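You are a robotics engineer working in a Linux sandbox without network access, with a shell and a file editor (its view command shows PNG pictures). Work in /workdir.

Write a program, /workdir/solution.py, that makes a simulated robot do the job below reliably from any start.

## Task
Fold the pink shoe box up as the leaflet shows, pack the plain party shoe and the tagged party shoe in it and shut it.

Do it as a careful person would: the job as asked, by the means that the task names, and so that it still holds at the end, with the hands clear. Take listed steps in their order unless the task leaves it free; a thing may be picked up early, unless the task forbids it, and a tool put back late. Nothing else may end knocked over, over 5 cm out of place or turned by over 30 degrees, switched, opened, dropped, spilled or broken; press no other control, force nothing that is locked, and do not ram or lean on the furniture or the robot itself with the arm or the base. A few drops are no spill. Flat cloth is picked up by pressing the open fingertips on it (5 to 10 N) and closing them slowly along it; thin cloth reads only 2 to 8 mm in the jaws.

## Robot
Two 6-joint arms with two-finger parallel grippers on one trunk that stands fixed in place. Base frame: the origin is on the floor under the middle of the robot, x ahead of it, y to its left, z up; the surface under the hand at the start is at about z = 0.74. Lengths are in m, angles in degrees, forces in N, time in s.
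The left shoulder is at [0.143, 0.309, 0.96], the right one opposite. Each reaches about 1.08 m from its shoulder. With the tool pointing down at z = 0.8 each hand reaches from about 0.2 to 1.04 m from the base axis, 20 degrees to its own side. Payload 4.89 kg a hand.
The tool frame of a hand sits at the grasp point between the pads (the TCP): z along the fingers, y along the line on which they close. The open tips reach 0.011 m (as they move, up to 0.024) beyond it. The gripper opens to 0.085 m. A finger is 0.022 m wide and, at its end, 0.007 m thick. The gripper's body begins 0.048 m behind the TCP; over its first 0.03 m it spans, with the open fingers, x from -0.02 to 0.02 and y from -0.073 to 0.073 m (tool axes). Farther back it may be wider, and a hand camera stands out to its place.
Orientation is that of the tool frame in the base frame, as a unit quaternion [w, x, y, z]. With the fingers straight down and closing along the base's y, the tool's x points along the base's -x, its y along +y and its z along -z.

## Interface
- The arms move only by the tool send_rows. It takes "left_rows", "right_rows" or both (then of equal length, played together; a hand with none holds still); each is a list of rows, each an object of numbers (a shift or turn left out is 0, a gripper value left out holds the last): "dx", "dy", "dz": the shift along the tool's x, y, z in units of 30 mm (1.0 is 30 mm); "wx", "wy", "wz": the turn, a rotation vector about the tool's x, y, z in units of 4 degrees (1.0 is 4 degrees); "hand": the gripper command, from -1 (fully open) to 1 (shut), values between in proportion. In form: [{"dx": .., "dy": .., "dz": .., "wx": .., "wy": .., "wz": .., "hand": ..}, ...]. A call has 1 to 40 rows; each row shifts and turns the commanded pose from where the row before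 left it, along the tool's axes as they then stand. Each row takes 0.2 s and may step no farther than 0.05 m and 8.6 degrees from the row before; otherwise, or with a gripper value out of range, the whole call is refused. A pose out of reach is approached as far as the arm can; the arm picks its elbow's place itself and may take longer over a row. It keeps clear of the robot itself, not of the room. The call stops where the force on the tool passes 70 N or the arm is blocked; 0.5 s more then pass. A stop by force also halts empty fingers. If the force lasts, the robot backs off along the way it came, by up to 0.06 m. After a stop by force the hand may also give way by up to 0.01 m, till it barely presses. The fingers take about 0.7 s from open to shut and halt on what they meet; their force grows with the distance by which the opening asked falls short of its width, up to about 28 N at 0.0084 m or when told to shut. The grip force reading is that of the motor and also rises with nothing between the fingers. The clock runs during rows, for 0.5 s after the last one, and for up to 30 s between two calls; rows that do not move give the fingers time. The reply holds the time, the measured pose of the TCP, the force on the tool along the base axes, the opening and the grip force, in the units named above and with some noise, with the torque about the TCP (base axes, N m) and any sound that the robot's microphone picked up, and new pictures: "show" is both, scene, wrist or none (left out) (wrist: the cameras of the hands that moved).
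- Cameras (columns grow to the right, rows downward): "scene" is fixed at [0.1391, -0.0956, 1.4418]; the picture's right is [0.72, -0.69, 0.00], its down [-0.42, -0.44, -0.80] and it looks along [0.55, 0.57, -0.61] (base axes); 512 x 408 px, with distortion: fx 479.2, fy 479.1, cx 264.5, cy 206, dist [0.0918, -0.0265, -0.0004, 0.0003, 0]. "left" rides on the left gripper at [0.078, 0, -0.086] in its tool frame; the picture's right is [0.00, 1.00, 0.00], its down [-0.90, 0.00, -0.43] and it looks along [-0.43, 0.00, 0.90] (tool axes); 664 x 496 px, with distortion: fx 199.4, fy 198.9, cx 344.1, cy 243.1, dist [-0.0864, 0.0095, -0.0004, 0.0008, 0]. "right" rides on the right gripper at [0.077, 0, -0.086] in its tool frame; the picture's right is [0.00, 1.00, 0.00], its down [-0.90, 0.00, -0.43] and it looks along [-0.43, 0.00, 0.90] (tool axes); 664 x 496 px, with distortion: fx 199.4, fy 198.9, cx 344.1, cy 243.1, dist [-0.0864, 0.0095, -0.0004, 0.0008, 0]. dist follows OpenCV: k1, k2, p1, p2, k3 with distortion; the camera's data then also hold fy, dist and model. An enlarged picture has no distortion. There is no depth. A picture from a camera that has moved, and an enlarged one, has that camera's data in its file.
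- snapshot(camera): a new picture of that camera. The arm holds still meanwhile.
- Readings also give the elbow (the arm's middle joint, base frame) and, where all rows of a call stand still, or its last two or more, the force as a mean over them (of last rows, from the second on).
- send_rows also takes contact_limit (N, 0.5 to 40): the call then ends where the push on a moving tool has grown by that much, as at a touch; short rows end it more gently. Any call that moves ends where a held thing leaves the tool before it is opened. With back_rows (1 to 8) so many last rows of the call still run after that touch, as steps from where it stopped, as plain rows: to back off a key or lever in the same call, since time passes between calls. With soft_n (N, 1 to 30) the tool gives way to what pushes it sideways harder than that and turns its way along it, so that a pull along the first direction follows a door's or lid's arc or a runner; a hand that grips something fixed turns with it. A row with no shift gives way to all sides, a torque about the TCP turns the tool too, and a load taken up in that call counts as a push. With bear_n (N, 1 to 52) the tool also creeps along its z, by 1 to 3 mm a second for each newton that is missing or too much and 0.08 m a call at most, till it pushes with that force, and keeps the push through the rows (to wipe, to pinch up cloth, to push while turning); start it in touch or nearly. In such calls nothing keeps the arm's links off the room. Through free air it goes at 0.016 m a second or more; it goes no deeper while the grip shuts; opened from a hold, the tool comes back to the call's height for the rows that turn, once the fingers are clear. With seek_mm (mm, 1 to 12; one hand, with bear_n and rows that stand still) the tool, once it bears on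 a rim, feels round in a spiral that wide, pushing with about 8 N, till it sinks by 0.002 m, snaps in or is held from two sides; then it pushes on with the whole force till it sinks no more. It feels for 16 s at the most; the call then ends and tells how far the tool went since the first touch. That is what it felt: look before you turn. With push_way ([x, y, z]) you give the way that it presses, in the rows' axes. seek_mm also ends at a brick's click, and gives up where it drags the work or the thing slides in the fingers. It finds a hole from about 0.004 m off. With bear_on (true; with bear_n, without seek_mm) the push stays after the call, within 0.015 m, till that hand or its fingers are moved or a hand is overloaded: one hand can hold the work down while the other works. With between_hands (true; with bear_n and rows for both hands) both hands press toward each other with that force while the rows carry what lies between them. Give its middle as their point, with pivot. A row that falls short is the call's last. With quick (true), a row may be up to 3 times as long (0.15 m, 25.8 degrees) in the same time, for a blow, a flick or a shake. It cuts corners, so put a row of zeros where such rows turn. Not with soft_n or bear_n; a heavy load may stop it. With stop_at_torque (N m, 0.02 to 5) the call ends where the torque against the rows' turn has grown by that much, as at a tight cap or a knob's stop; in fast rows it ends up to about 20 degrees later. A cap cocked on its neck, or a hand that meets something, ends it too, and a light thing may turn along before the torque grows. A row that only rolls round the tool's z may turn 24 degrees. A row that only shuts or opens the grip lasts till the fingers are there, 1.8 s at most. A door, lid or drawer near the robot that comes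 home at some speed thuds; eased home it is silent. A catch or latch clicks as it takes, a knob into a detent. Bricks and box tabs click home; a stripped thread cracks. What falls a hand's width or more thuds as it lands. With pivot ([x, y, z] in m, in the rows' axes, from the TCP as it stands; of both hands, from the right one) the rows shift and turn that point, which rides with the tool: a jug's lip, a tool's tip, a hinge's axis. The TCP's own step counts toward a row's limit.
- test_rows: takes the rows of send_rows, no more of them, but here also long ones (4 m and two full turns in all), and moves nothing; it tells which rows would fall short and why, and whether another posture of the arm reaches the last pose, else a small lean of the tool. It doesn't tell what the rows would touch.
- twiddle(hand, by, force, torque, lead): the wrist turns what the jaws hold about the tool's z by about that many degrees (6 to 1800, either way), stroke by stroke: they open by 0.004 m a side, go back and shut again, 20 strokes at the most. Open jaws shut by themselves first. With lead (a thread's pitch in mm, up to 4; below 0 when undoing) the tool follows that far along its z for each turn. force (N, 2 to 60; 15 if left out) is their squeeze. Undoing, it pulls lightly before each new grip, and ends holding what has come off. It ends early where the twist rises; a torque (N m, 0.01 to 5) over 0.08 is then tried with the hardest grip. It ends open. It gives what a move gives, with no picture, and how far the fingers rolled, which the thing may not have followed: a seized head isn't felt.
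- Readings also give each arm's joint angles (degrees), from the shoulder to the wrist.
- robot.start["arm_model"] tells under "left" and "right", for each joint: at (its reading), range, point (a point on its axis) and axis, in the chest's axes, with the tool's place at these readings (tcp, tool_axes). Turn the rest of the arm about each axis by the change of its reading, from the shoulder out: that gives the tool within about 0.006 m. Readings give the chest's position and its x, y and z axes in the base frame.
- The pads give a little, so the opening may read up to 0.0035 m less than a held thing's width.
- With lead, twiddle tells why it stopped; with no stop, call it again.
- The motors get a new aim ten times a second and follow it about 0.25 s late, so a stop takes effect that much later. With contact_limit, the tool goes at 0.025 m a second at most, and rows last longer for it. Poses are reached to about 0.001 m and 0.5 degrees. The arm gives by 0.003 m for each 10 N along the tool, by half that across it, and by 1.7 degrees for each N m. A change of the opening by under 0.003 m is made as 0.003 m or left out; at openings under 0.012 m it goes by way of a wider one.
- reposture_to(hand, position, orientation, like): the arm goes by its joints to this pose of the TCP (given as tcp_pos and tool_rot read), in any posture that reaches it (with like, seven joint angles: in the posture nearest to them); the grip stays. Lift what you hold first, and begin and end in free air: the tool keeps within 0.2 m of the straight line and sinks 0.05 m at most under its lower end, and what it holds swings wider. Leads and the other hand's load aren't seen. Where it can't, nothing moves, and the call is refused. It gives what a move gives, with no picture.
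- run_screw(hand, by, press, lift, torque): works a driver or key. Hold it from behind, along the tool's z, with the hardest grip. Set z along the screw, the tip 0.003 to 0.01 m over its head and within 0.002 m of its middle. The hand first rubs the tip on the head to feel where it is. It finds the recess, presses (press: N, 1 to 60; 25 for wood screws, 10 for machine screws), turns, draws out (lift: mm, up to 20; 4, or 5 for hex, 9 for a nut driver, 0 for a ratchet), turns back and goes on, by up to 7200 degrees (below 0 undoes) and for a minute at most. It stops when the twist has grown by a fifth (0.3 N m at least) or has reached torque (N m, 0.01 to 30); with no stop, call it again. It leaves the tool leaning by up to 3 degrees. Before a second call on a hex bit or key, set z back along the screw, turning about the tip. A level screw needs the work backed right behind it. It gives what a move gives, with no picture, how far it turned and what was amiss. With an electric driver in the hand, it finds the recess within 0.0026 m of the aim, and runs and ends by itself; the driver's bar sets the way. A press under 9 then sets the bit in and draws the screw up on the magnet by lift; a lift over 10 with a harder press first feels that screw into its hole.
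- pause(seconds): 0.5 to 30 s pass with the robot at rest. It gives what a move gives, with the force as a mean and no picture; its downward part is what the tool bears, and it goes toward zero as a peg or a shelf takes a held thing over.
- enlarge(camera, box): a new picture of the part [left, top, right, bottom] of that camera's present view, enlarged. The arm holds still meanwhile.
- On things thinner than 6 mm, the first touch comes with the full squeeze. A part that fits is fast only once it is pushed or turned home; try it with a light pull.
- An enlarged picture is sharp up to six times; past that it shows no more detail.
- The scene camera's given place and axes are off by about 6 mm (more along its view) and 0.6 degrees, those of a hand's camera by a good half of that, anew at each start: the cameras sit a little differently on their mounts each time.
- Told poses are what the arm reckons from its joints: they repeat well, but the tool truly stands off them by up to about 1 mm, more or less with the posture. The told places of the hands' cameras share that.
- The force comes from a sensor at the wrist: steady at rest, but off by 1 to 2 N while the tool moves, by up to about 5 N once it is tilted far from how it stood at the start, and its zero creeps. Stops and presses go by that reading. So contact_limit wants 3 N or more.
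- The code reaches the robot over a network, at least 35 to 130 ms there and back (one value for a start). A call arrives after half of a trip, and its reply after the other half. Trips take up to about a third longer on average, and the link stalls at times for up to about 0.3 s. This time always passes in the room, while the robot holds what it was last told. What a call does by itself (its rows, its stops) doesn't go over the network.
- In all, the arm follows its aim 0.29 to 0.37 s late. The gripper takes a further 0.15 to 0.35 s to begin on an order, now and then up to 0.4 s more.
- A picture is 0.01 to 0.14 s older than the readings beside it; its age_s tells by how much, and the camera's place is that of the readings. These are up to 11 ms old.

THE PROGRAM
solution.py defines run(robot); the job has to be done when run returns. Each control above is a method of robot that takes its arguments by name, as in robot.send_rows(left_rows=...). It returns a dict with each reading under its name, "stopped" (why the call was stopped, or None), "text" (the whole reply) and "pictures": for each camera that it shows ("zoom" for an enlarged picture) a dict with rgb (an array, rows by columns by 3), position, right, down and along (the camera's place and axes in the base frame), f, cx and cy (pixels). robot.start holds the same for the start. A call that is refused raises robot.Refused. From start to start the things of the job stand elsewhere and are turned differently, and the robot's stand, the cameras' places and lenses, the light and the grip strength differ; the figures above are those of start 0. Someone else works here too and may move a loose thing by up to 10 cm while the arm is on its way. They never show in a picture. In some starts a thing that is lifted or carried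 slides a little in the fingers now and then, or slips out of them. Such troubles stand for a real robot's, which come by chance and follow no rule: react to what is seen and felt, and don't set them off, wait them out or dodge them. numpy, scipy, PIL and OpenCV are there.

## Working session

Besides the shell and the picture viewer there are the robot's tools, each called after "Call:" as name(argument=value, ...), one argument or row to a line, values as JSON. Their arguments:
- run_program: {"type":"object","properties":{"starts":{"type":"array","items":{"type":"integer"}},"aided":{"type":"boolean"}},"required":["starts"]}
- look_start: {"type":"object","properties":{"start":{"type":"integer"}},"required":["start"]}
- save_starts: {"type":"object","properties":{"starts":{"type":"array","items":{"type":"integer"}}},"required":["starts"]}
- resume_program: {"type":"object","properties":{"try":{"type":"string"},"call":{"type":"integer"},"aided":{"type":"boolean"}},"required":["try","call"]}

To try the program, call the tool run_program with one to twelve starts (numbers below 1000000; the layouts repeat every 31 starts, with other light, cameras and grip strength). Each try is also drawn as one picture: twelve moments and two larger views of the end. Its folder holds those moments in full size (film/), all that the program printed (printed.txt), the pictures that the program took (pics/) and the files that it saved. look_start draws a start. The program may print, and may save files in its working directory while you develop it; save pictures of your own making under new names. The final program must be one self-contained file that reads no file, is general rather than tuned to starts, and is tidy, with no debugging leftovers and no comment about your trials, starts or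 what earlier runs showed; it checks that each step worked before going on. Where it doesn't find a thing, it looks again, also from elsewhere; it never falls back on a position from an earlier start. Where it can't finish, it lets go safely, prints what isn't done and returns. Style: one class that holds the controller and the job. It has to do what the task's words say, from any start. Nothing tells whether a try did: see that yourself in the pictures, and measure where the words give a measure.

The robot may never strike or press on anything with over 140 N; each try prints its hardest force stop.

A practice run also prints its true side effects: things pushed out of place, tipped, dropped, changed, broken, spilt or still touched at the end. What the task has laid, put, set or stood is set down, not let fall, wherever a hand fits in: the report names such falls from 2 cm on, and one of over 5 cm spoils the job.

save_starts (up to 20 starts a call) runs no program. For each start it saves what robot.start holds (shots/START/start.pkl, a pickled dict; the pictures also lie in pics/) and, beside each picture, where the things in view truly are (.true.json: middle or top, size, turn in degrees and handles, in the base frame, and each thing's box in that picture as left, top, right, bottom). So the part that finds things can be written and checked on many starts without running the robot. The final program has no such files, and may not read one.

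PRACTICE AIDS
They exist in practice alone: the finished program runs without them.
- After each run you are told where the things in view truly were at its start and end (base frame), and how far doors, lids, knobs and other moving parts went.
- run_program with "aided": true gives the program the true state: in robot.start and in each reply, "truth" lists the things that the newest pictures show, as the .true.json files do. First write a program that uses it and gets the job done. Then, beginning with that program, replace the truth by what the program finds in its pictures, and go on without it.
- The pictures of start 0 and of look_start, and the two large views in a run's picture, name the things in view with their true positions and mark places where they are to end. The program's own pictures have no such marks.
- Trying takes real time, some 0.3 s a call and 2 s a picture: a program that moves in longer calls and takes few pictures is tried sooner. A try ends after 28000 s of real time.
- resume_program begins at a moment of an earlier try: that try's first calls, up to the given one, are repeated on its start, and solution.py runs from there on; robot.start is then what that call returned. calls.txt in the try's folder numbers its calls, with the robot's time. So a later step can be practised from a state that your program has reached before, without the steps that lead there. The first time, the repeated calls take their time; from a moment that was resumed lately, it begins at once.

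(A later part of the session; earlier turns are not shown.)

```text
truly, at the start (base frame, m): pink shoe box middle [0.699, -0.057, 0.741], turned -118.0 degrees; plain party shoe middle [0.975, 0.04, 0.76], turned -65.0 degrees; pink shoe box inside top [0.703, -0.059, 0.743], turned -118.0 degrees; tagged party shoe middle [0.603, -0.38, 0.76], turned -39.0 degrees; pink shoe box front wall middle [0.611, -0.01, 0.741], turned to 0.0 degrees (shut 90.0, open 0.0); pink shoe box left front ear middle [0.676, 0.11, 0.741], turned to -0.0 degrees (shut 90.0, open 0.0); steel shank middle [0.557, -0.595, 0.779], turned 135.0 degrees; leather sole middle [0.473, -0.623, 0.782], turned 135.0 degrees; pink shoe box left outer wall middle [0.766, 0.066, 0.741], turned to 0.0 degrees (shut 90.0, open 0.0); pink shoe box right inner wall middle [0.6, -0.241, 0.741], turned to 0.0 degrees (shut 90.0, open 0.0); pink shoe box right front ear middle [0.547, -0.13, 0.741], turned to -0.0 degrees (shut 90.0, open 0.0); pink shoe box left wall top middle [0.782, 0.097, 0.741], turned to 0.0 degrees (shut 90.0, open 0.0); sole rest middle [0.491, -0.605, 0.77], turned 135.0 degrees; pink shoe box right wall top middle [0.616, -0.211, 0.741], turned to 0.0 degrees (shut 90.0, open 0.0); pink shoe box left inner wall middle [0.798, 0.127, 0.741], turned to 0.0 degrees (shut 90.0, open 0.0); pink shoe box right back ear middle [0.722, -0.224, 0.741], turned to 0.0 degrees (shut 90.0, open 0.0)
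truly, at the end (base frame, m): pink shoe box right wall top middle [0.608, -0.174, 0.805], turned to 85.9 degrees (shut 90.0, open 0.0); pink shoe box left wall top middle [0.691, 0.019, 0.805], turned to 84.5 degrees (shut 90.0, open 0.0); pink shoe box right lid wing middle [0.61, -0.167, 0.78], turned to 88.1 degrees (shut 90.0, open 0.0); pink shoe box left lid wing middle [0.687, 0.013, 0.78], turned to 88.2 degrees (shut 90.0, open 0.0); pink shoe box right outer wall middle [0.607, -0.177, 0.773], turned to 89.6 degrees (shut 90.0, open 0.0); pink shoe box right inner wall middle [0.609, -0.171, 0.774], turned to 94.3 degrees (shut 90.0, open 0.0); pink shoe box left outer wall middle [0.692, 0.022, 0.773], turned to 89.6 degrees (shut 90.0, open 0.0); pink shoe box left inner wall middle [0.689, 0.016, 0.774], turned to 95.6 degrees (shut 90.0, open 0.0); pink shoe box lid middle [0.65, -0.078, 0.803], turned to 89.8 degrees (shut 90.0, open 0.0); pink shoe box tuck flap middle [0.588, -0.051, 0.774], turned to 89.9 degrees (shut 90.0, open 0.0); pink shoe box front wall middle [0.585, -0.05, 0.773], turned to 89.1 degrees (shut 90.0, open 0.0); pink shoe box back wall middle [0.712, -0.104, 0.773], turned to 91.2 degrees (shut 90.0, open 0.0); steel shank middle [0.557, -0.595, 0.779], turned 135.0 degrees
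truly, parts that move: pink shoe box front wall turns from 90 (shut) to 0 (open) degrees: 0 at the start, 0 to 152 on the way, 89.1 at the end; pink shoe box left front ear turns from 90 (shut) to 0 (open) degrees: -0 at the start, -48.6 to 158.5 on the way, 89.6 at the end; pink shoe box left outer wall turns from 90 (shut) to 0 (open) degrees: 0 at the start, -0.1 to 90.5 on the way, 89.6 at the end; pink shoe box right inner wall turns from 90 (shut) to 0 (open) degrees: 0 at the start, 0 to 128.3 on the way, 94.3 at the end; pink shoe box right front ear turns from 90 (shut) to 0 (open) degrees: -0 at the start, -48.6 to 159 on the way, 89.6 at the end; pink shoe box left wall top turns from 90 (shut) to 0 (open) degrees: 0 at the start, -0.7 to 88.8 on the way, 84.5 at the end; pink shoe box right wall top turns from 90 (shut) to 0 (open) degrees: 0 at the start, 0 to 90.6 on the way, 85.9 at the end; pink shoe box left inner wall turns from 90 (shut) to 0 (open) degrees: 0 at the start, 0 to 133.3 on the way, 95.6 at the end
The box is folded, packed and shut.

start 412: the program ran to its end; ended at 740 s after 340 calls; force stops 0; side effects: none; picture: runs/120_start412/film.png
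truly, at the start (base frame, m): pink shoe box middle [0.675, -0.14, 0.742], turned -149.0 degrees; plain party shoe middle [0.974, -0.115, 0.76], turned -48.0 degrees; pink shoe box inside top [0.677, -0.143, 0.743], turned -149.0 degrees; tagged party shoe middle [0.6, -0.448, 0.76], turned -38.0 degrees; pink shoe box front wall middle [0.623, -0.054, 0.742], turned to 0.0 degrees (shut 90.0, open 0.0); pink shoe box left front ear middle [0.74, 0.016, 0.742], turned to -0.0 degrees (shut 90.0, open 0.0); pink shoe box right front ear middle [0.507, -0.125, 0.742], turned to 0.0 degrees (shut 90.0, open 0.0); pink shoe box left outer wall middle [0.794, -0.067, 0.742], turned to -0.0 degrees (shut 90.0, open 0.0); pink shoe box right back ear middle [0.61, -0.295, 0.742], turned to 0.0 degrees (shut 90.0, open 0.0); pink shoe box left wall top middle [0.824, -0.049, 0.742], turned to -0.0 degrees (shut 90.0, open 0.0); pink shoe box right inner wall middle [0.496, -0.248, 0.742], turned to 0.0 degrees (shut 90.0, open 0.0); pink shoe box right lid wing middle [0.676, -0.374, 0.742], turned to 0.0 degrees (shut 90.0, open 0.0); pink shoe box right wall top middle [0.525, -0.23, 0.742], turned to 0.0 degrees (shut 90.0, open 0.0); pink shoe box right outer wall middle [0.555, -0.212, 0.742], turned to 0.0 degrees (shut 90.0, open 0.0); pink shoe box left inner wall middle [0.854, -0.031, 0.742], turned to 0.0 degrees (shut 90.0, open 0.0); pink shoe box back wall middle [0.727, -0.226, 0.742], turned to -0.0 degrees (shut 90.0, open 0.0)
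truly, at the end (base frame, m): pink shoe box right wall top middle [0.652, -0.203, 0.805], turned to 86.5 degrees (shut 90.0, open 0.0); pink shoe box left wall top middle [0.735, -0.01, 0.805], turned to 86.3 degrees (shut 90.0, open 0.0); pink shoe box right lid wing middle [0.654, -0.196, 0.779], turned to 88.7 degrees (shut 90.0, open 0.0); pink shoe box left lid wing middle [0.731, -0.017, 0.779], turned to 87.9 degrees (shut 90.0, open 0.0); pink shoe box right outer wall middle [0.651, -0.206, 0.773], turned to 89.6 degrees (shut 90.0, open 0.0); pink shoe box right inner wall middle [0.653, -0.2, 0.774], turned to 93.2 degrees (shut 90.0, open 0.0); pink shoe box left outer wall middle [0.737, -0.007, 0.773], turned to 89.6 degrees (shut 90.0, open 0.0); pink shoe box left inner wall middle [0.734, -0.013, 0.774], turned to 94.1 degrees (shut 90.0, open 0.0); pink shoe box lid middle [0.694, -0.107, 0.803], turned to 90.0 degrees (shut 90.0, open 0.0); pink shoe box tuck flap middle [0.633, -0.08, 0.774], turned to 89.7 degrees (shut 90.0, open 0.0); pink shoe box front wall middle [0.63, -0.079, 0.773], turned to 89.2 degrees (shut 90.0, open 0.0); pink shoe box back wall middle [0.756, -0.134, 0.773], turned to 91.2 degrees (shut 90.0, open 0.0)
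truly, parts that move: pink shoe box front wall turns from 90 (shut) to 0 (open) degrees: 0 at the start, 0 to 153.4 on the way, 89.2 at the end; pink shoe box left front ear turns from 90 (shut) to 0 (open) degrees: -0 at the start, -53.5 to 159.6 on the way, 89.6 at the end; pink shoe box right front ear turns from 90 (shut) to 0 (open) degrees: 0 at the start, -53.5 to 156.5 on the way, 89.6 at the end; pink shoe box left outer wall turns from 90 (shut) to 0 (open) degrees: -0 at the start, -0.1 to 90.5 on the way, 89.6 at the end; pink shoe box right back ear turns from 90 (shut) to 0 (open) degrees: 0 at the start, -61.6 to 154.7 on the way, 89.6 at the end; pink shoe box left wall top turns from 90 (shut) to 0 (open) degrees: -0 at the start, -0.7 to 91.4 on the way, 86.3 at the end; pink shoe box right inner wall turns from 90 (shut) to 0 (open) degrees: 0 at the start, 0 to 125.5 on the way, 93.2 at the end; pink shoe box right lid wing turns from 90 (shut) to 0 (open) degrees: 0 at the start, -0.1 to 95.1 on the way, 88.7 at the end
The box is folded, packed and shut.

start 413: the program ran to its end; ended at 743 s after 319 calls; force stops 0; side effects: none; picture: runs/120_start413/film.png
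truly, at the start (base frame, m): pink shoe box middle [0.659, -0.012, 0.741], turned -126.0 degrees; plain party shoe middle [0.974, 0.12, 0.76], turned -64.0 degrees; pink shoe box inside top [0.663, -0.014, 0.743], turned -126.0 degrees; tagged party shoe middle [0.6, -0.288, 0.76], turned -12.0 degrees; pink shoe box right back ear middle [0.661, -0.18, 0.741], turned to 0.0 degrees (shut 90.0, open 0.0); pink shoe box right inner wall middle [0.538, -0.182, 0.741], turned to 0.0 degrees (shut 90.0, open 0.0); pink shoe box right wall top middle [0.558, -0.154, 0.741], turned to 0.0 degrees (shut 90.0, open 0.0); pink shoe box right lid wing middle [0.753, -0.227, 0.741], turned to 0.0 degrees (shut 90.0, open 0.0); pink shoe box right outer wall middle [0.578, -0.126, 0.741], turned to 0.0 degrees (shut 90.0, open 0.0); pink shoe box front wall middle [0.578, 0.047, 0.741], turned to 0.0 degrees (shut 90.0, open 0.0); pink shoe box left front ear middle [0.657, 0.157, 0.741], turned to -0.0 degrees (shut 90.0, open 0.0); steel shank middle [0.557, -0.524, 0.779], turned 135.0 degrees; pink shoe box right front ear middle [0.499, -0.065, 0.741], turned to -0.0 degrees (shut 90.0, open 0.0); pink shoe box back wall middle [0.741, -0.07, 0.741], turned to -0.0 degrees (shut 90.0, open 0.0); pink shoe box lid middle [0.822, -0.128, 0.741], turned to -0.0 degrees (shut 90.0, open 0.0); pink shoe box left outer wall middle [0.741, 0.102, 0.741], turned to 0.0 degrees (shut 90.0, open 0.0)
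truly, at the end (base frame, m): pink shoe box right wall top middle [0.577, -0.147, 0.805], turned to 85.7 degrees (shut 90.0, open 0.0); pink shoe box left wall top middle [0.658, 0.047, 0.805], turned to 86.6 degrees (shut 90.0, open 0.0); pink shoe box right lid wing middle [0.579, -0.14, 0.779], turned to 87.9 degrees (shut 90.0, open 0.0); pink shoe box left lid wing middle [0.654, 0.041, 0.779], turned to 87.9 degrees (shut 90.0, open 0.0); pink shoe box right outer wall middle [0.576, -0.15, 0.773], turned to 89.6 degrees (shut 90.0, open 0.0); pink shoe box right inner wall middle [0.578, -0.144, 0.774], turned to 94.7 degrees (shut 90.0, open 0.0); pink shoe box left outer wall middle [0.659, 0.05, 0.773], turned to 89.6 degrees (shut 90.0, open 0.0); pink shoe box left inner wall middle [0.657, 0.044, 0.774], turned to 93.8 degrees (shut 90.0, open 0.0); pink shoe box lid middle [0.618, -0.05, 0.802], turned to 90.6 degrees (shut 90.0, open 0.0); pink shoe box front wall middle [0.553, -0.023, 0.773], turned to 89.2 degrees (shut 90.0, open 0.0); pink shoe box tuck flap middle [0.556, -0.024, 0.772], turned to 89.1 degrees (shut 90.0, open 0.0); pink shoe box back wall middle [0.681, -0.076, 0.773], turned to 91.2 degrees (shut 90.0, open 0.0); steel shank middle [0.557, -0.524, 0.779], turned 135.0 degrees; leather sole middle [0.473, -0.552, 0.782], turned 135.0 degrees; sole rest middle [0.491, -0.534, 0.77], turned 135.0 degrees
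truly, parts that move: pink shoe box right back ear turns from 90 (shut) to 0 (open) degrees: 0 at the start, -66.1 to 157.6 on the way, 89.6 at the end; pink shoe box right inner wall turns from 90 (shut) to 0 (open) degrees: 0 at the start, 0 to 129.1 on the way, 94.7 at the end; pink shoe box right wall top turns from 90 (shut) to 0 (open) degrees: 0 at the start, 0 to 90.2 on the way, 85.7 at the end; pink shoe box right lid wing turns from 90 (shut) to 0 (open) degrees: 0 at the start, -0.5 to 94.9 on the way, 87.9 at the end; pink shoe box right outer wall turns from 90 (shut) to 0 (open) degrees: 0 at the start, 0 to 90.7 on the way, 89.6 at the end; pink shoe box front wall turns from 90 (shut) to 0 (open) degrees: 0 at the start, 0 to 153.6 on the way, 89.2 at the end; pink shoe box left front ear turns from 90 (shut) to 0 (open) degrees: -0 at the start, -54.1 to 159.7 on the way, 89.6 at the end; pink shoe box right front ear turns from 90 (shut) to 0 (open) degrees: -0 at the start, -54.1 to 157 on the way, 89.6 at the end
The box is folded, packed and shut.

start 414: the program ran to its end; ended at 736 s after 327 calls; force stops 0; side effects: none; picture: runs/120_start414/film.png
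truly, at the start (base frame, m): pink shoe box middle [0.534, -0.047, 0.741], turned -116.0 degrees; plain party shoe middle [0.893, 0.076, 0.76], turned -81.0 degrees; pink shoe box inside top [0.538, -0.049, 0.743], turned -116.0 degrees; tagged party shoe middle [0.428, -0.311, 0.76], turned -46.0 degrees; pink shoe box right back ear middle [0.563, -0.213, 0.741], turned to 0.0 degrees (shut 90.0, open 0.0); pink shoe box right inner wall middle [0.442, -0.234, 0.741], turned to 0.0 degrees (shut 90.0, open 0.0); pink shoe box right wall top middle [0.457, -0.204, 0.741], turned to 0.0 degrees (shut 90.0, open 0.0); pink shoe box right outer wall middle [0.472, -0.172, 0.741], turned to 0.0 degrees (shut 90.0, open 0.0); pink shoe box right lid wing middle [0.662, -0.244, 0.741], turned to 0.0 degrees (shut 90.0, open 0.0); pink shoe box back wall middle [0.625, -0.091, 0.741], turned to -0.0 degrees (shut 90.0, open 0.0); pink shoe box right front ear middle [0.385, -0.125, 0.741], turned to -0.0 degrees (shut 90.0, open 0.0); pink shoe box lid middle [0.713, -0.135, 0.741], turned to -0.0 degrees (shut 90.0, open 0.0); steel shank middle [0.451, -0.56, 0.779], turned 135.0 degrees; pink shoe box tuck flap middle [0.799, -0.177, 0.741], turned to -0.0 degrees (shut 90.0, open 0.0); pink shoe box front wall middle [0.444, -0.003, 0.741], turned to 0.0 degrees (shut 90.0, open 0.0); leaflet middle [0.897, -0.359, 0.873], turned -137.0 degrees
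truly, at the end (base frame, m): pink shoe box right wall top middle [0.572, -0.124, 0.805], turned to 83.4 degrees (shut 90.0, open 0.0); pink shoe box left wall top middle [0.659, 0.068, 0.805], turned to 85.6 degrees (shut 90.0, open 0.0); pink shoe box right lid wing middle [0.574, -0.117, 0.779], turned to 88.0 degrees (shut 90.0, open 0.0); pink shoe box left lid wing middle [0.655, 0.061, 0.779], turned to 87.9 degrees (shut 90.0, open 0.0); pink shoe box right outer wall middle [0.571, -0.127, 0.773], turned to 89.6 degrees (shut 90.0, open 0.0); pink shoe box right inner wall middle [0.573, -0.121, 0.774], turned to 96.9 degrees (shut 90.0, open 0.0); pink shoe box left outer wall middle [0.661, 0.071, 0.773], turned to 89.6 degrees (shut 90.0, open 0.0); pink shoe box left inner wall middle [0.658, 0.065, 0.774], turned to 94.7 degrees (shut 90.0, open 0.0); pink shoe box lid middle [0.616, -0.028, 0.802], turned to 90.6 degrees (shut 90.0, open 0.0); pink shoe box front wall middle [0.552, 0.001, 0.773], turned to 89.2 degrees (shut 90.0, open 0.0); pink shoe box tuck flap middle [0.555, 0.0, 0.772], turned to 89.1 degrees (shut 90.0, open 0.0); pink shoe box back wall middle [0.678, -0.056, 0.773], turned to 91.1 degrees (shut 90.0, open 0.0); leaflet middle [0.897, -0.359, 0.873], turned -137.0 degrees
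truly, parts that move: pink shoe box right back ear turns from 90 (shut) to 0 (open) degrees: 0 at the start, -66.8 to 155.5 on the way, 89.6 at the end; pink shoe box right inner wall turns from 90 (shut) to 0 (open) degrees: 0 at the start, 0 to 128.3 on the way, 96.9 at the end; pink shoe box right wall top turns from 90 (shut) to 0 (open) degrees: 0 at the start, 0 to 88 on the way, 83.4 at the end; pink shoe box right outer wall turns from 90 (shut) to 0 (open) degrees: 0 at the start, -0.1 to 90.5 on the way, 89.6 at the end; pink shoe box right lid wing turns from 90 (shut) to 0 (open) degrees: 0 at the start, -0.5 to 92.9 on the way, 88 at the end; pink shoe box back wall turns from 90 (shut) to 0 (open) degrees: -0 at the start, -0.3 to 158.6 on the way, 91.1 at the end; pink shoe box right front ear turns from 90 (shut) to 0 (open) degrees: -0 at the start, -53.6 to 158.7 on the way, 89.6 at the end; pink shoe box lid turns from 90 (shut) to 0 (open) degrees: -0 at the start, -6.8 to 90.6 on the way, 90.6 at the end
The box is folded, packed and shut.
```

```bash
cd /workdir; cp solution.py dev/solution_v19_12of12.py; for f in core vision steps; do cp dev/$f.py dev/${f}_v19.py; done
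ls runs/120_start405/film runs/120_start405/pics | head -24; ls runs/120_start405/pics | grep png | tail -24 | tr '\n' ' '
```

```text
runs/120_start405/film:
00_0s.png
01_27s.png
02_61s.png
03_96s.png
04_126s.png
05_159s.png
06_217s.png
07_284s.png
08_355s.png
09_454s.png
10_600s.png
11_740s.png

runs/120_start405/pics:
000_left.json
000_left.png
000_right.json
000_right.png
000_scene.json
000_scene.png
002_left.json
002_left.png
003_right.json
293_left.png 294_right.png 296_right.png 298_right.png 302_right.png 305_left.png 309_left.png 315_left.png 316_right.png 317_left.png 318_right.png 320_left.png 321_right.png 328_left.png 329_right.png 332_left.png 333_right.png 342_left.png 343_right.png 345_left.png 346_right.png 355_left.png 373_left.png 374_right.png 
```

```bash
cd /workdir; cat > dev/ends.py <<'EOF'
"ends.py RUNPREFIX : the packed box before shutting, and the last picture, for each start"
import glob,sys,cv2,numpy as np
def crop(f):
    im=cv2.imread(f); g=np.log(cv2.GaussianBlur(im,(0,0),2).astype(np.float32)+6)
    m=np.uint8((g[...,0]+g[...,2]-2*g[...,1]>0.19)&(im.mean(2)>55)); m[260:]=0
    n,l,st,c=cv2.connectedComponentsWithStats(cv2.dilate(m,np.ones((9,9)))); x,y=c[1+st[1:,4].argmax()].astype(int)
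    return np.pad(im,((110,110),(110,110),(0,0)))[y+15:y+205,x+5:x+215]
tiles=[]
for d in sorted(glob.glob(f'/workdir/runs/{sys.argv[1]}_start*')):
    R=sorted(glob.glob(d+'/pics/*_right.png')); t=np.vstack([crop(R[-6]),crop(R[-1])]).copy()
    cv2.putText(t,d.split('start')[1],(4,16),0,.55,(0,255,255),2); tiles.append(t)
tiles+=[0*tiles[0]]*(-len(tiles)%6)
cv2.imwrite('/workdir/dev/pics/ends.png',np.vstack([np.hstack(tiles[i:i+6]) for i in range(0,len(tiles),6)]))
EOF
python3 dev/ends.py 120
```

```text
(no output)
```

View /workdir/dev/pics/ends.png

```text
The path /workdir/dev/pics/ends.png does not exist. Please provide a valid path.
```

```bash
cd /workdir; sed -i 's#/workdir/dev/pics/ends.png#/workdir/pics/ends.png#' dev/ends.py; mkdir -p pics; python3 dev/ends.py 120; ls -la pics/ends.png
```

```text
-rw-r--r-- 1 agent agent 1391684 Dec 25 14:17 pics/ends.png
```

View /workdir/pics/ends.png

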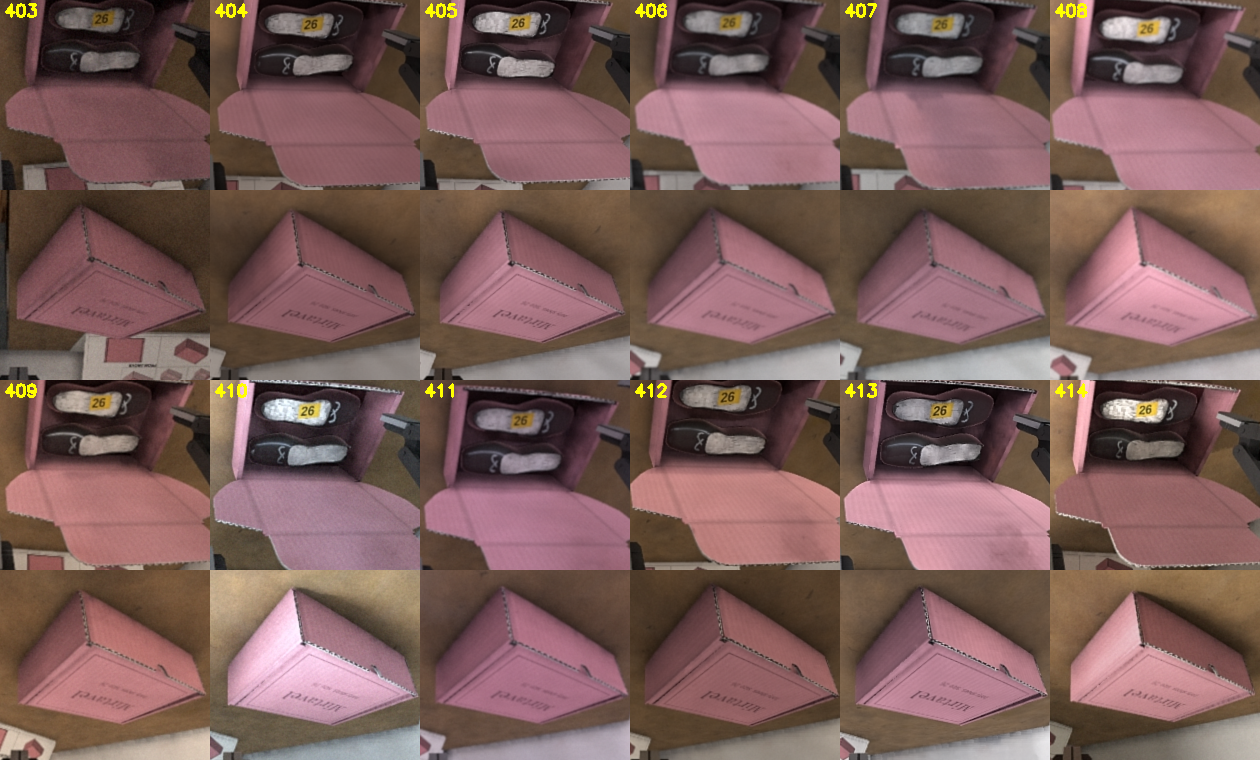

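Call:
run_program(
  starts=[415,416,417,418,419,420,421,422,423,424,425,426],
)

```text
start 415: the program ran to its end; ended at 762 s after 337 calls; force stops 0; side effects: none; picture: runs/121_start415/film.png
truly, at the start (base frame, m): pink shoe box middle [0.664, 0.011, 0.741], turned -156.0 degrees; plain party shoe middle [1.017, -0.013, 0.76], turned -18.0 degrees; pink shoe box inside top [0.666, 0.007, 0.743], turned -156.0 degrees; tagged party shoe middle [0.543, -0.284, 0.76], turned -48.0 degrees; pink shoe box front wall middle [0.624, 0.103, 0.741], turned to 0.0 degrees (shut 90.0, open 0.0); pink shoe box left front ear middle [0.748, 0.157, 0.741], turned to -0.0 degrees (shut 90.0, open 0.0); pink shoe box right front ear middle [0.5, 0.047, 0.741], turned to -0.0 degrees (shut 90.0, open 0.0); pink shoe box right lid wing middle [0.635, -0.222, 0.741], turned to 0.0 degrees (shut 90.0, open 0.0); steel shank middle [0.557, -0.524, 0.779], turned 135.0 degrees; pink shoe box left outer wall middle [0.792, 0.068, 0.741], turned to 0.0 degrees (shut 90.0, open 0.0); pink shoe box right outer wall middle [0.536, -0.046, 0.741], turned to 0.0 degrees (shut 90.0, open 0.0); pink shoe box tuck flap middle [0.783, -0.259, 0.741], turned to -0.0 degrees (shut 90.0, open 0.0); pink shoe box left wall top middle [0.824, 0.082, 0.741], turned to 0.0 degrees (shut 90.0, open 0.0); pink shoe box right wall top middle [0.504, -0.06, 0.741], turned to 0.0 degrees (shut 90.0, open 0.0); leather sole middle [0.473, -0.552, 0.782], turned 135.0 degrees; pink shoe box left inner wall middle [0.855, 0.096, 0.741], turned to 0.0 degrees (shut 90.0, open 0.0)
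truly, at the end (base frame, m): pink shoe box middle [0.627, -0.032, 0.741], turned -113.0 degrees; pink shoe box right wall top middle [0.585, -0.129, 0.805], turned to 85.0 degrees (shut 90.0, open 0.0); pink shoe box left wall top middle [0.668, 0.064, 0.805], turned to 83.8 degrees (shut 90.0, open 0.0); pink shoe box right lid wing middle [0.588, -0.122, 0.779], turned to 88.7 degrees (shut 90.0, open 0.0); pink shoe box left lid wing middle [0.664, 0.058, 0.779], turned to 87.9 degrees (shut 90.0, open 0.0); pink shoe box right outer wall middle [0.584, -0.132, 0.773], turned to 89.6 degrees (shut 90.0, open 0.0); pink shoe box right inner wall middle [0.587, -0.126, 0.774], turned to 94.6 degrees (shut 90.0, open 0.0); pink shoe box left outer wall middle [0.669, 0.068, 0.773], turned to 89.6 degrees (shut 90.0, open 0.0); pink shoe box left inner wall middle [0.666, 0.062, 0.774], turned to 96.6 degrees (shut 90.0, open 0.0); pink shoe box lid middle [0.627, -0.032, 0.802], turned to 90.6 degrees (shut 90.0, open 0.0); pink shoe box front wall middle [0.563, -0.005, 0.773], turned to 89.2 degrees (shut 90.0, open 0.0); pink shoe box tuck flap middle [0.565, -0.006, 0.772], turned to 89.0 degrees (shut 90.0, open 0.0); pink shoe box back wall middle [0.689, -0.059, 0.773], turned to 91.2 degrees (shut 90.0, open 0.0); steel shank middle [0.557, -0.524, 0.779], turned 135.0 degrees; leather sole middle [0.473, -0.552, 0.782], turned 135.0 degrees
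truly, parts that move: pink shoe box front wall turns from 90 (shut) to 0 (open) degrees: 0 at the start, 0 to 152.9 on the way, 89.2 at the end; pink shoe box left front ear turns from 90 (shut) to 0 (open) degrees: -0 at the start, -51.8 to 160.3 on the way, 89.6 at the end; pink shoe box right front ear turns from 90 (shut) to 0 (open) degrees: -0 at the start, -51.8 to 157.7 on the way, 89.6 at the end; pink shoe box right lid wing turns from 90 (shut) to 0 (open) degrees: 0 at the start, 0 to 94.7 on the way, 88.7 at the end; pink shoe box left outer wall turns from 90 (shut) to 0 (open) degrees: 0 at the start, -0.1 to 90.5 on the way, 89.6 at the end; pink shoe box right outer wall turns from 90 (shut) to 0 (open) degrees: 0 at the start, -0.1 to 90.5 on the way, 89.6 at the end; pink shoe box tuck flap turns from 90 (shut) to 0 (open) degrees: -0 at the start, -1.4 to 116.3 on the way, 89 at the end; pink shoe box left wall top turns from 90 (shut) to 0 (open) degrees: 0 at the start, -0.7 to 88.4 on the way, 83.8 at the end
The box is folded, packed and shut.

start 416: the program ran to its end; ended at 758 s after 328 calls; force stops 0; side effects: none; picture: runs/121_start416/film.png
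truly, at the start (base frame, m): pink shoe box middle [0.664, -0.038, 0.741], turned -149.0 degrees; plain party shoe middle [0.977, -0.06, 0.76], turned -42.0 degrees; pink shoe box inside top [0.666, -0.041, 0.743], turned -149.0 degrees; tagged party shoe middle [0.592, -0.37, 0.76], turned -30.0 degrees; steel shank middle [0.522, -0.56, 0.779], turned 135.0 degrees; pink shoe box right lid wing middle [0.664, -0.273, 0.741], turned to 0.0 degrees (shut 90.0, open 0.0); leather sole middle [0.438, -0.587, 0.782], turned 135.0 degrees; sole rest middle [0.456, -0.569, 0.77], turned 135.0 degrees; pink shoe box right back ear middle [0.598, -0.193, 0.741], turned to 0.0 degrees (shut 90.0, open 0.0); pink shoe box left front ear middle [0.73, 0.117, 0.741], turned to -0.0 degrees (shut 90.0, open 0.0); pink shoe box front wall middle [0.613, 0.048, 0.741], turned to 0.0 degrees (shut 90.0, open 0.0); pink shoe box right inner wall middle [0.485, -0.145, 0.741], turned to 0.0 degrees (shut 90.0, open 0.0); pink shoe box right wall top middle [0.514, -0.128, 0.741], turned to 0.0 degrees (shut 90.0, open 0.0); pink shoe box left outer wall middle [0.784, 0.034, 0.741], turned to 0.0 degrees (shut 90.0, open 0.0); pink shoe box lid middle [0.766, -0.209, 0.741], turned to -0.0 degrees (shut 90.0, open 0.0); pink shoe box tuck flap middle [0.815, -0.291, 0.741], turned to -0.0 degrees (shut 90.0, open 0.0)
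truly, at the end (base frame, m): pink shoe box right wall top middle [0.569, -0.143, 0.805], turned to 85.1 degrees (shut 90.0, open 0.0); pink shoe box left wall top middle [0.649, 0.052, 0.805], turned to 86.6 degrees (shut 90.0, open 0.0); pink shoe box right lid wing middle [0.571, -0.135, 0.779], turned to 88.9 degrees (shut 90.0, open 0.0); pink shoe box left lid wing middle [0.645, 0.046, 0.779], turned to 87.9 degrees (shut 90.0, open 0.0); pink shoe box right outer wall middle [0.568, -0.146, 0.773], turned to 89.6 degrees (shut 90.0, open 0.0); pink shoe box right inner wall middle [0.571, -0.139, 0.774], turned to 94.4 degrees (shut 90.0, open 0.0); pink shoe box left outer wall middle [0.65, 0.055, 0.773], turned to 89.6 degrees (shut 90.0, open 0.0); pink shoe box left inner wall middle [0.648, 0.049, 0.774], turned to 93.7 degrees (shut 90.0, open 0.0); pink shoe box lid middle [0.609, -0.045, 0.803], turned to 89.9 degrees (shut 90.0, open 0.0); pink shoe box tuck flap middle [0.548, -0.02, 0.774], turned to 89.7 degrees (shut 90.0, open 0.0); pink shoe box front wall middle [0.545, -0.019, 0.773], turned to 89.1 degrees (shut 90.0, open 0.0); pink shoe box back wall middle [0.672, -0.071, 0.773], turned to 91.2 degrees (shut 90.0, open 0.0); steel shank middle [0.522, -0.56, 0.779], turned 135.0 degrees
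truly, parts that move: pink shoe box right lid wing turns from 90 (shut) to 0 (open) degrees: 0 at the start, 0 to 95.1 on the way, 88.9 at the end; pink shoe box right back ear turns from 90 (shut) to 0 (open) degrees: 0 at the start, -61.3 to 151.3 on the way, 89.6 at the end; pink shoe box left front ear turns from 90 (shut) to 0 (open) degrees: -0 at the start, -51.1 to 162.8 on the way, 89.6 at the end; pink shoe box front wall turns from 90 (shut) to 0 (open) degrees: 0 at the start, 0 to 152.7 on the way, 89.1 at the end; pink shoe box right inner wall turns from 90 (shut) to 0 (open) degrees: 0 at the start, 0 to 125 on the way, 94.4 at the end; pink shoe box right wall top turns from 90 (shut) to 0 (open) degrees: 0 at the start, 0 to 88.6 on the way, 85.1 at the end; pink shoe box left outer wall turns from 90 (shut) to 0 (open) degrees: 0 at the start, 0 to 90.6 on the way, 89.6 at the end; pink shoe box lid turns from 90 (shut) to 0 (open) degrees: -0 at the start, -3.9 to 89.9 on the way, 89.9 at the end
The box is folded, packed and shut.

start 417: the program ran to its end; ended at 710 s after 317 calls; force stops 0; side effects: none; picture: runs/121_start417/film.png
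truly, at the start (base frame, m): pink shoe box middle [0.704, 0.084, 0.741], turned -143.0 degrees; plain party shoe middle [1.001, 0.085, 0.76], turned -48.0 degrees; pink shoe box inside top [0.707, 0.081, 0.743], turned -143.0 degrees; tagged party shoe middle [0.63, -0.249, 0.76], turned -35.0 degrees; pink shoe box left front ear middle [0.754, 0.245, 0.741], turned to -0.0 degrees (shut 90.0, open 0.0); leaflet middle [0.942, -0.328, 0.873], turned -135.0 degrees; steel shank middle [0.522, -0.489, 0.779], turned 135.0 degrees; pink shoe box front wall middle [0.644, 0.165, 0.741], turned to 0.0 degrees (shut 90.0, open 0.0); pink shoe box right lid wing middle [0.728, -0.149, 0.741], turned to 0.0 degrees (shut 90.0, open 0.0); pink shoe box left outer wall middle [0.816, 0.168, 0.741], turned to 0.0 degrees (shut 90.0, open 0.0); pink shoe box left wall top middle [0.844, 0.189, 0.741], turned to 0.0 degrees (shut 90.0, open 0.0); pink shoe box left inner wall middle [0.872, 0.209, 0.741], turned to 0.0 degrees (shut 90.0, open 0.0); leather sole middle [0.438, -0.516, 0.782], turned 135.0 degrees; pink shoe box tuck flap middle [0.88, -0.152, 0.741], turned to -0.0 degrees (shut 90.0, open 0.0); sole rest middle [0.456, -0.499, 0.77], turned 135.0 degrees; pink shoe box right back ear middle [0.654, -0.077, 0.741], turned to 0.0 degrees (shut 90.0, open 0.0)
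truly, at the end (base frame, m): pink shoe box right wall top middle [0.579, -0.128, 0.805], turned to 88.2 degrees (shut 90.0, open 0.0); pink shoe box left wall top middle [0.667, 0.063, 0.805], turned to 86.6 degrees (shut 90.0, open 0.0); pink shoe box right lid wing middle [0.582, -0.121, 0.779], turned to 88.0 degrees (shut 90.0, open 0.0); pink shoe box right outer wall middle [0.578, -0.131, 0.773], turned to 89.6 degrees (shut 90.0, open 0.0); pink shoe box left lid wing middle [0.663, 0.057, 0.779], turned to 87.9 degrees (shut 90.0, open 0.0); pink shoe box right inner wall middle [0.581, -0.125, 0.774], turned to 92.2 degrees (shut 90.0, open 0.0); pink shoe box left outer wall middle [0.668, 0.067, 0.773], turned to 89.6 degrees (shut 90.0, open 0.0); pink shoe box left inner wall middle [0.665, 0.061, 0.774], turned to 93.8 degrees (shut 90.0, open 0.0); pink shoe box lid middle [0.623, -0.032, 0.803], turned to 90.3 degrees (shut 90.0, open 0.0); pink shoe box tuck flap middle [0.563, -0.005, 0.773], turned to 89.4 degrees (shut 90.0, open 0.0); pink shoe box front wall middle [0.56, -0.003, 0.773], turned to 89.1 degrees (shut 90.0, open 0.0); pink shoe box back wall middle [0.685, -0.061, 0.773], turned to 91.2 degrees (shut 90.0, open 0.0); steel shank middle [0.522, -0.489, 0.779], turned 135.0 degrees; leather sole middle [0.438, -0.516, 0.782], turned 135.0 degrees; sole rest middle [0.456, -0.499, 0.77], turned 135.0 degrees
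truly, parts that move: pink shoe box left front ear turns from 90 (shut) to 0 (open) degrees: -0 at the start, -50.9 to 160.9 on the way, 89.6 at the end; pink shoe box front wall turns from 90 (shut) to 0 (open) degrees: 0 at the start, 0 to 152.7 on the way, 89.1 at the end; pink shoe box right lid wing turns from 90 (shut) to 0 (open) degrees: 0 at the start, -0.5 to 94.2 on the way, 88 at the end; pink shoe box left outer wall turns from 90 (shut) to 0 (open) degrees: 0 at the start, -0.1 to 90.6 on the way, 89.6 at the end; pink shoe box left wall top turns from 90 (shut) to 0 (open) degrees: 0 at the start, -0.7 to 91.5 on the way, 86.6 at the end; pink shoe box left inner wall turns from 90 (shut) to 0 (open) degrees: 0 at the start, 0 to 132.6 on the way, 93.8 at the end; pink shoe box tuck flap turns from 90 (shut) to 0 (open) degrees: -0 at the start, -0.6 to 119.7 on the way, 89.4 at the end; pink shoe box right back ear turns from 90 (shut) to 0 (open) degrees: 0 at the start, -59.8 to 153.9 on the way, 89.6 at the end
The box is folded, packed and shut.

start 418: the program ran to its end; ended at 740 s after 337 calls; force stops 0; side effects: none; picture: runs/121_start418/film.png
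truly, at the start (base frame, m): pink shoe box middle [0.63, 0.035, 0.741], turned -120.0 degrees; plain party shoe middle [0.991, 0.069, 0.76], turned -43.0 degrees; pink shoe box inside top [0.633, 0.033, 0.743], turned -120.0 degrees; tagged party shoe middle [0.577, -0.283, 0.76], turned -68.0 degrees; steel shank middle [0.522, -0.489, 0.779], turned 135.0 degrees; pink shoe box front wall middle [0.543, 0.085, 0.741], turned to 0.0 degrees (shut 90.0, open 0.0); pink shoe box left front ear middle [0.613, 0.202, 0.741], turned to -0.0 degrees (shut 90.0, open 0.0); pink shoe box right lid wing middle [0.742, -0.171, 0.741], turned to 0.0 degrees (shut 90.0, open 0.0); pink shoe box right back ear middle [0.646, -0.133, 0.741], turned to 0.0 degrees (shut 90.0, open 0.0); pink shoe box right inner wall middle [0.524, -0.146, 0.741], turned to 0.0 degrees (shut 90.0, open 0.0); leather sole middle [0.438, -0.516, 0.782], turned 135.0 degrees; pink shoe box left outer wall middle [0.7, 0.155, 0.741], turned to 0.0 degrees (shut 90.0, open 0.0); sole rest middle [0.456, -0.499, 0.77], turned 135.0 degrees; pink shoe box right wall top middle [0.541, -0.116, 0.741], turned to 0.0 degrees (shut 90.0, open 0.0); pink shoe box left wall top middle [0.718, 0.186, 0.741], turned to 0.0 degrees (shut 90.0, open 0.0); pink shoe box right outer wall middle [0.559, -0.086, 0.741], turned to 0.0 degrees (shut 90.0, open 0.0)
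truly, at the end (base frame, m): pink shoe box right wall top middle [0.588, -0.132, 0.805], turned to 86.1 degrees (shut 90.0, open 0.0); pink shoe box left wall top middle [0.668, 0.063, 0.805], turned to 85.4 degrees (shut 90.0, open 0.0); pink shoe box right lid wing middle [0.59, -0.124, 0.779], turned to 88.3 degrees (shut 90.0, open 0.0); pink shoe box left lid wing middle [0.664, 0.057, 0.779], turned to 87.9 degrees (shut 90.0, open 0.0); pink shoe box right outer wall middle [0.587, -0.135, 0.773], turned to 89.6 degrees (shut 90.0, open 0.0); pink shoe box right inner wall middle [0.589, -0.129, 0.774], turned to 93.9 degrees (shut 90.0, open 0.0); pink shoe box left outer wall middle [0.669, 0.066, 0.773], turned to 89.6 degrees (shut 90.0, open 0.0); pink shoe box left inner wall middle [0.666, 0.06, 0.774], turned to 95.0 degrees (shut 90.0, open 0.0); pink shoe box lid middle [0.628, -0.035, 0.803], turned to 90.1 degrees (shut 90.0, open 0.0); pink shoe box tuck flap middle [0.566, -0.009, 0.774], turned to 89.6 degrees (shut 90.0, open 0.0); pink shoe box front wall middle [0.564, -0.008, 0.773], turned to 89.2 degrees (shut 90.0, open 0.0); pink shoe box back wall middle [0.691, -0.06, 0.773], turned to 91.1 degrees (shut 90.0, open 0.0); steel shank middle [0.522, -0.489, 0.779], turned 135.0 degrees; leather sole middle [0.438, -0.516, 0.782], turned 135.0 degrees; sole rest middle [0.456, -0.499, 0.77], turned 135.0 degrees; leaflet middle [0.957, -0.301, 0.873], turned -134.0 degrees
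truly, parts that move: pink shoe box front wall turns from 90 (shut) to 0 (open) degrees: 0 at the start, 0 to 152.7 on the way, 89.2 at the end; pink shoe box left front ear turns from 90 (shut) to 0 (open) degrees: -0 at the start, -51 to 159 on the way, 89.6 at the end; pink shoe box right lid wing turns from 90 (shut) to 0 (open) degrees: 0 at the start, -0.4 to 93.8 on the way, 88.3 at the end; pink shoe box right back ear turns from 90 (shut) to 0 (open) degrees: 0 at the start, -61.7 to 153.8 on the way, 89.6 at the end; pink shoe box right inner wall turns from 90 (shut) to 0 (open) degrees: 0 at the start, 0 to 125.4 on the way, 93.9 at the end; pink shoe box left outer wall turns from 90 (shut) to 0 (open) degrees: 0 at the start, -0.1 to 90.6 on the way, 89.6 at the end; pink shoe box right wall top turns from 90 (shut) to 0 (open) degrees: 0 at the start, 0 to 90.6 on the way, 86.1 at the end; pink shoe box left wall top turns from 90 (shut) to 0 (open) degrees: 0 at the start, -0.8 to 90.1 on the way, 85.4 at the end
The box is folded, packed and shut.

start 419: the program ran to its end; ended at 738 s after 331 calls; force stops 0; side effects: none; picture: runs/121_start419/film.png
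truly, at the start (base frame, m): pink shoe box middle [0.632, -0.021, 0.741], turned -127.0 degrees; plain party shoe middle [1.024, -0.012, 0.76], turned -69.0 degrees; pink shoe box inside top [0.635, -0.023, 0.743], turned -127.0 degrees; tagged party shoe middle [0.628, -0.32, 0.76], turned -25.0 degrees; pink shoe box right lid wing middle [0.722, -0.237, 0.741], turned to 0.0 degrees (shut 90.0, open 0.0); steel shank middle [0.557, -0.524, 0.779], turned 135.0 degrees; pink shoe box right back ear middle [0.631, -0.189, 0.741], turned to 0.0 degrees (shut 90.0, open 0.0); pink shoe box front wall middle [0.552, 0.039, 0.741], turned to 0.0 degrees (shut 90.0, open 0.0); pink shoe box left front ear middle [0.633, 0.148, 0.741], turned to -0.0 degrees (shut 90.0, open 0.0); leaflet middle [1.012, -0.327, 0.873], turned -135.0 degrees; pink shoe box tuck flap middle [0.869, -0.196, 0.741], turned to -0.0 degrees (shut 90.0, open 0.0); pink shoe box lid middle [0.793, -0.139, 0.741], turned to -0.0 degrees (shut 90.0, open 0.0); pink shoe box left outer wall middle [0.716, 0.092, 0.741], turned to 0.0 degrees (shut 90.0, open 0.0); leather sole middle [0.473, -0.552, 0.782], turned 135.0 degrees; sole rest middle [0.491, -0.534, 0.77], turned 135.0 degrees; pink shoe box left wall top middle [0.736, 0.12, 0.741], turned to 0.0 degrees (shut 90.0, open 0.0)
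truly, at the end (base frame, m): pink shoe box right wall top middle [0.585, -0.135, 0.805], turned to 89.3 degrees (shut 90.0, open 0.0); pink shoe box left wall top middle [0.665, 0.059, 0.805], turned to 88.0 degrees (shut 90.0, open 0.0); pink shoe box right lid wing middle [0.586, -0.128, 0.78], turned to 88.2 degrees (shut 90.0, open 0.0); pink shoe box left lid wing middle [0.661, 0.053, 0.78], turned to 87.9 degrees (shut 90.0, open 0.0); pink shoe box right outer wall middle [0.583, -0.138, 0.773], turned to 89.6 degrees (shut 90.0, open 0.0); pink shoe box right inner wall middle [0.586, -0.132, 0.774], turned to 90.8 degrees (shut 90.0, open 0.0); pink shoe box left outer wall middle [0.667, 0.062, 0.773], turned to 89.6 degrees (shut 90.0, open 0.0); pink shoe box left inner wall middle [0.664, 0.056, 0.774], turned to 92.4 degrees (shut 90.0, open 0.0); pink shoe box lid middle [0.625, -0.038, 0.803], turned to 89.9 degrees (shut 90.0, open 0.0); pink shoe box tuck flap middle [0.564, -0.013, 0.774], turned to 89.7 degrees (shut 90.0, open 0.0); pink shoe box front wall middle [0.561, -0.012, 0.773], turned to 89.2 degrees (shut 90.0, open 0.0); pink shoe box back wall middle [0.688, -0.064, 0.773], turned to 91.2 degrees (shut 90.0, open 0.0); steel shank middle [0.557, -0.524, 0.779], turned 135.0 degrees; leather sole middle [0.473, -0.552, 0.782], turned 135.0 degrees; sole rest middle [0.491, -0.534, 0.77], turned 135.0 degrees
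truly, parts that move: pink shoe box right lid wing turns from 90 (shut) to 0 (open) degrees: 0 at the start, -0.1 to 94.9 on the way, 88.2 at the end; pink shoe box right back ear turns from 90 (shut) to 0 (open) degrees: 0 at the start, -62.5 to 154.5 on the way, 89.6 at the end; pink shoe box front wall turns from 90 (shut) to 0 (open) degrees: 0 at the start, 0 to 151.9 on the way, 89.2 at the end; pink shoe box left front ear turns from 90 (shut) to 0 (open) degrees: -0 at the start, -48.1 to 160.4 on the way, 89.6 at the end; pink shoe box tuck flap turns from 90 (shut) to 0 (open) degrees: -0 at the start, -0 to 116.3 on the way, 89.7 at the end; pink shoe box lid turns from 90 (shut) to 0 (open) degrees: -0 at the start, -4.4 to 89.9 on the way, 89.9 at the end; pink shoe box left outer wall turns from 90 (shut) to 0 (open) degrees: 0 at the start, -0.1 to 90.5 on the way, 89.6 at the end; pink shoe box left wall top turns from 90 (shut) to 0 (open) degrees: 0 at the start, -0.8 to 92.9 on the way, 88 at the end
The box is folded, packed and shut.

start 420: the program ran to its end; ended at 968 s after 420 calls; force stops 0; side effects: none; picture: runs/121_start420/film.png
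truly, at the start (base frame, m): pink shoe box middle [0.71, 0.009, 0.741], turned -141.0 degrees; plain party shoe middle [1.001, -0.032, 0.76], turned -38.0 degrees; pink shoe box inside top [0.712, 0.006, 0.743], turned -141.0 degrees; tagged party shoe middle [0.686, -0.334, 0.76], turned -64.0 degrees; pink shoe box front wall middle [0.647, 0.087, 0.741], turned to 0.0 degrees (shut 90.0, open 0.0); pink shoe box left front ear middle [0.753, 0.172, 0.741], turned to -0.0 degrees (shut 90.0, open 0.0); steel shank middle [0.557, -0.524, 0.779], turned 135.0 degrees; pink shoe box right inner wall middle [0.547, -0.122, 0.741], turned to 0.0 degrees (shut 90.0, open 0.0); pink shoe box right front ear middle [0.542, 0.001, 0.741], turned to -0.0 degrees (shut 90.0, open 0.0); pink shoe box right back ear middle [0.666, -0.153, 0.741], turned to 0.0 degrees (shut 90.0, open 0.0); leather sole middle [0.474, -0.552, 0.782], turned 135.0 degrees; pink shoe box right wall top middle [0.574, -0.101, 0.741], turned to 0.0 degrees (shut 90.0, open 0.0); pink shoe box right lid wing middle [0.743, -0.223, 0.741], turned to 0.0 degrees (shut 90.0, open 0.0); pink shoe box left outer wall middle [0.819, 0.097, 0.741], turned to 0.0 degrees (shut 90.0, open 0.0); sole rest middle [0.491, -0.534, 0.77], turned 135.0 degrees; pink shoe box right outer wall middle [0.601, -0.079, 0.741], turned to 0.0 degrees (shut 90.0, open 0.0)
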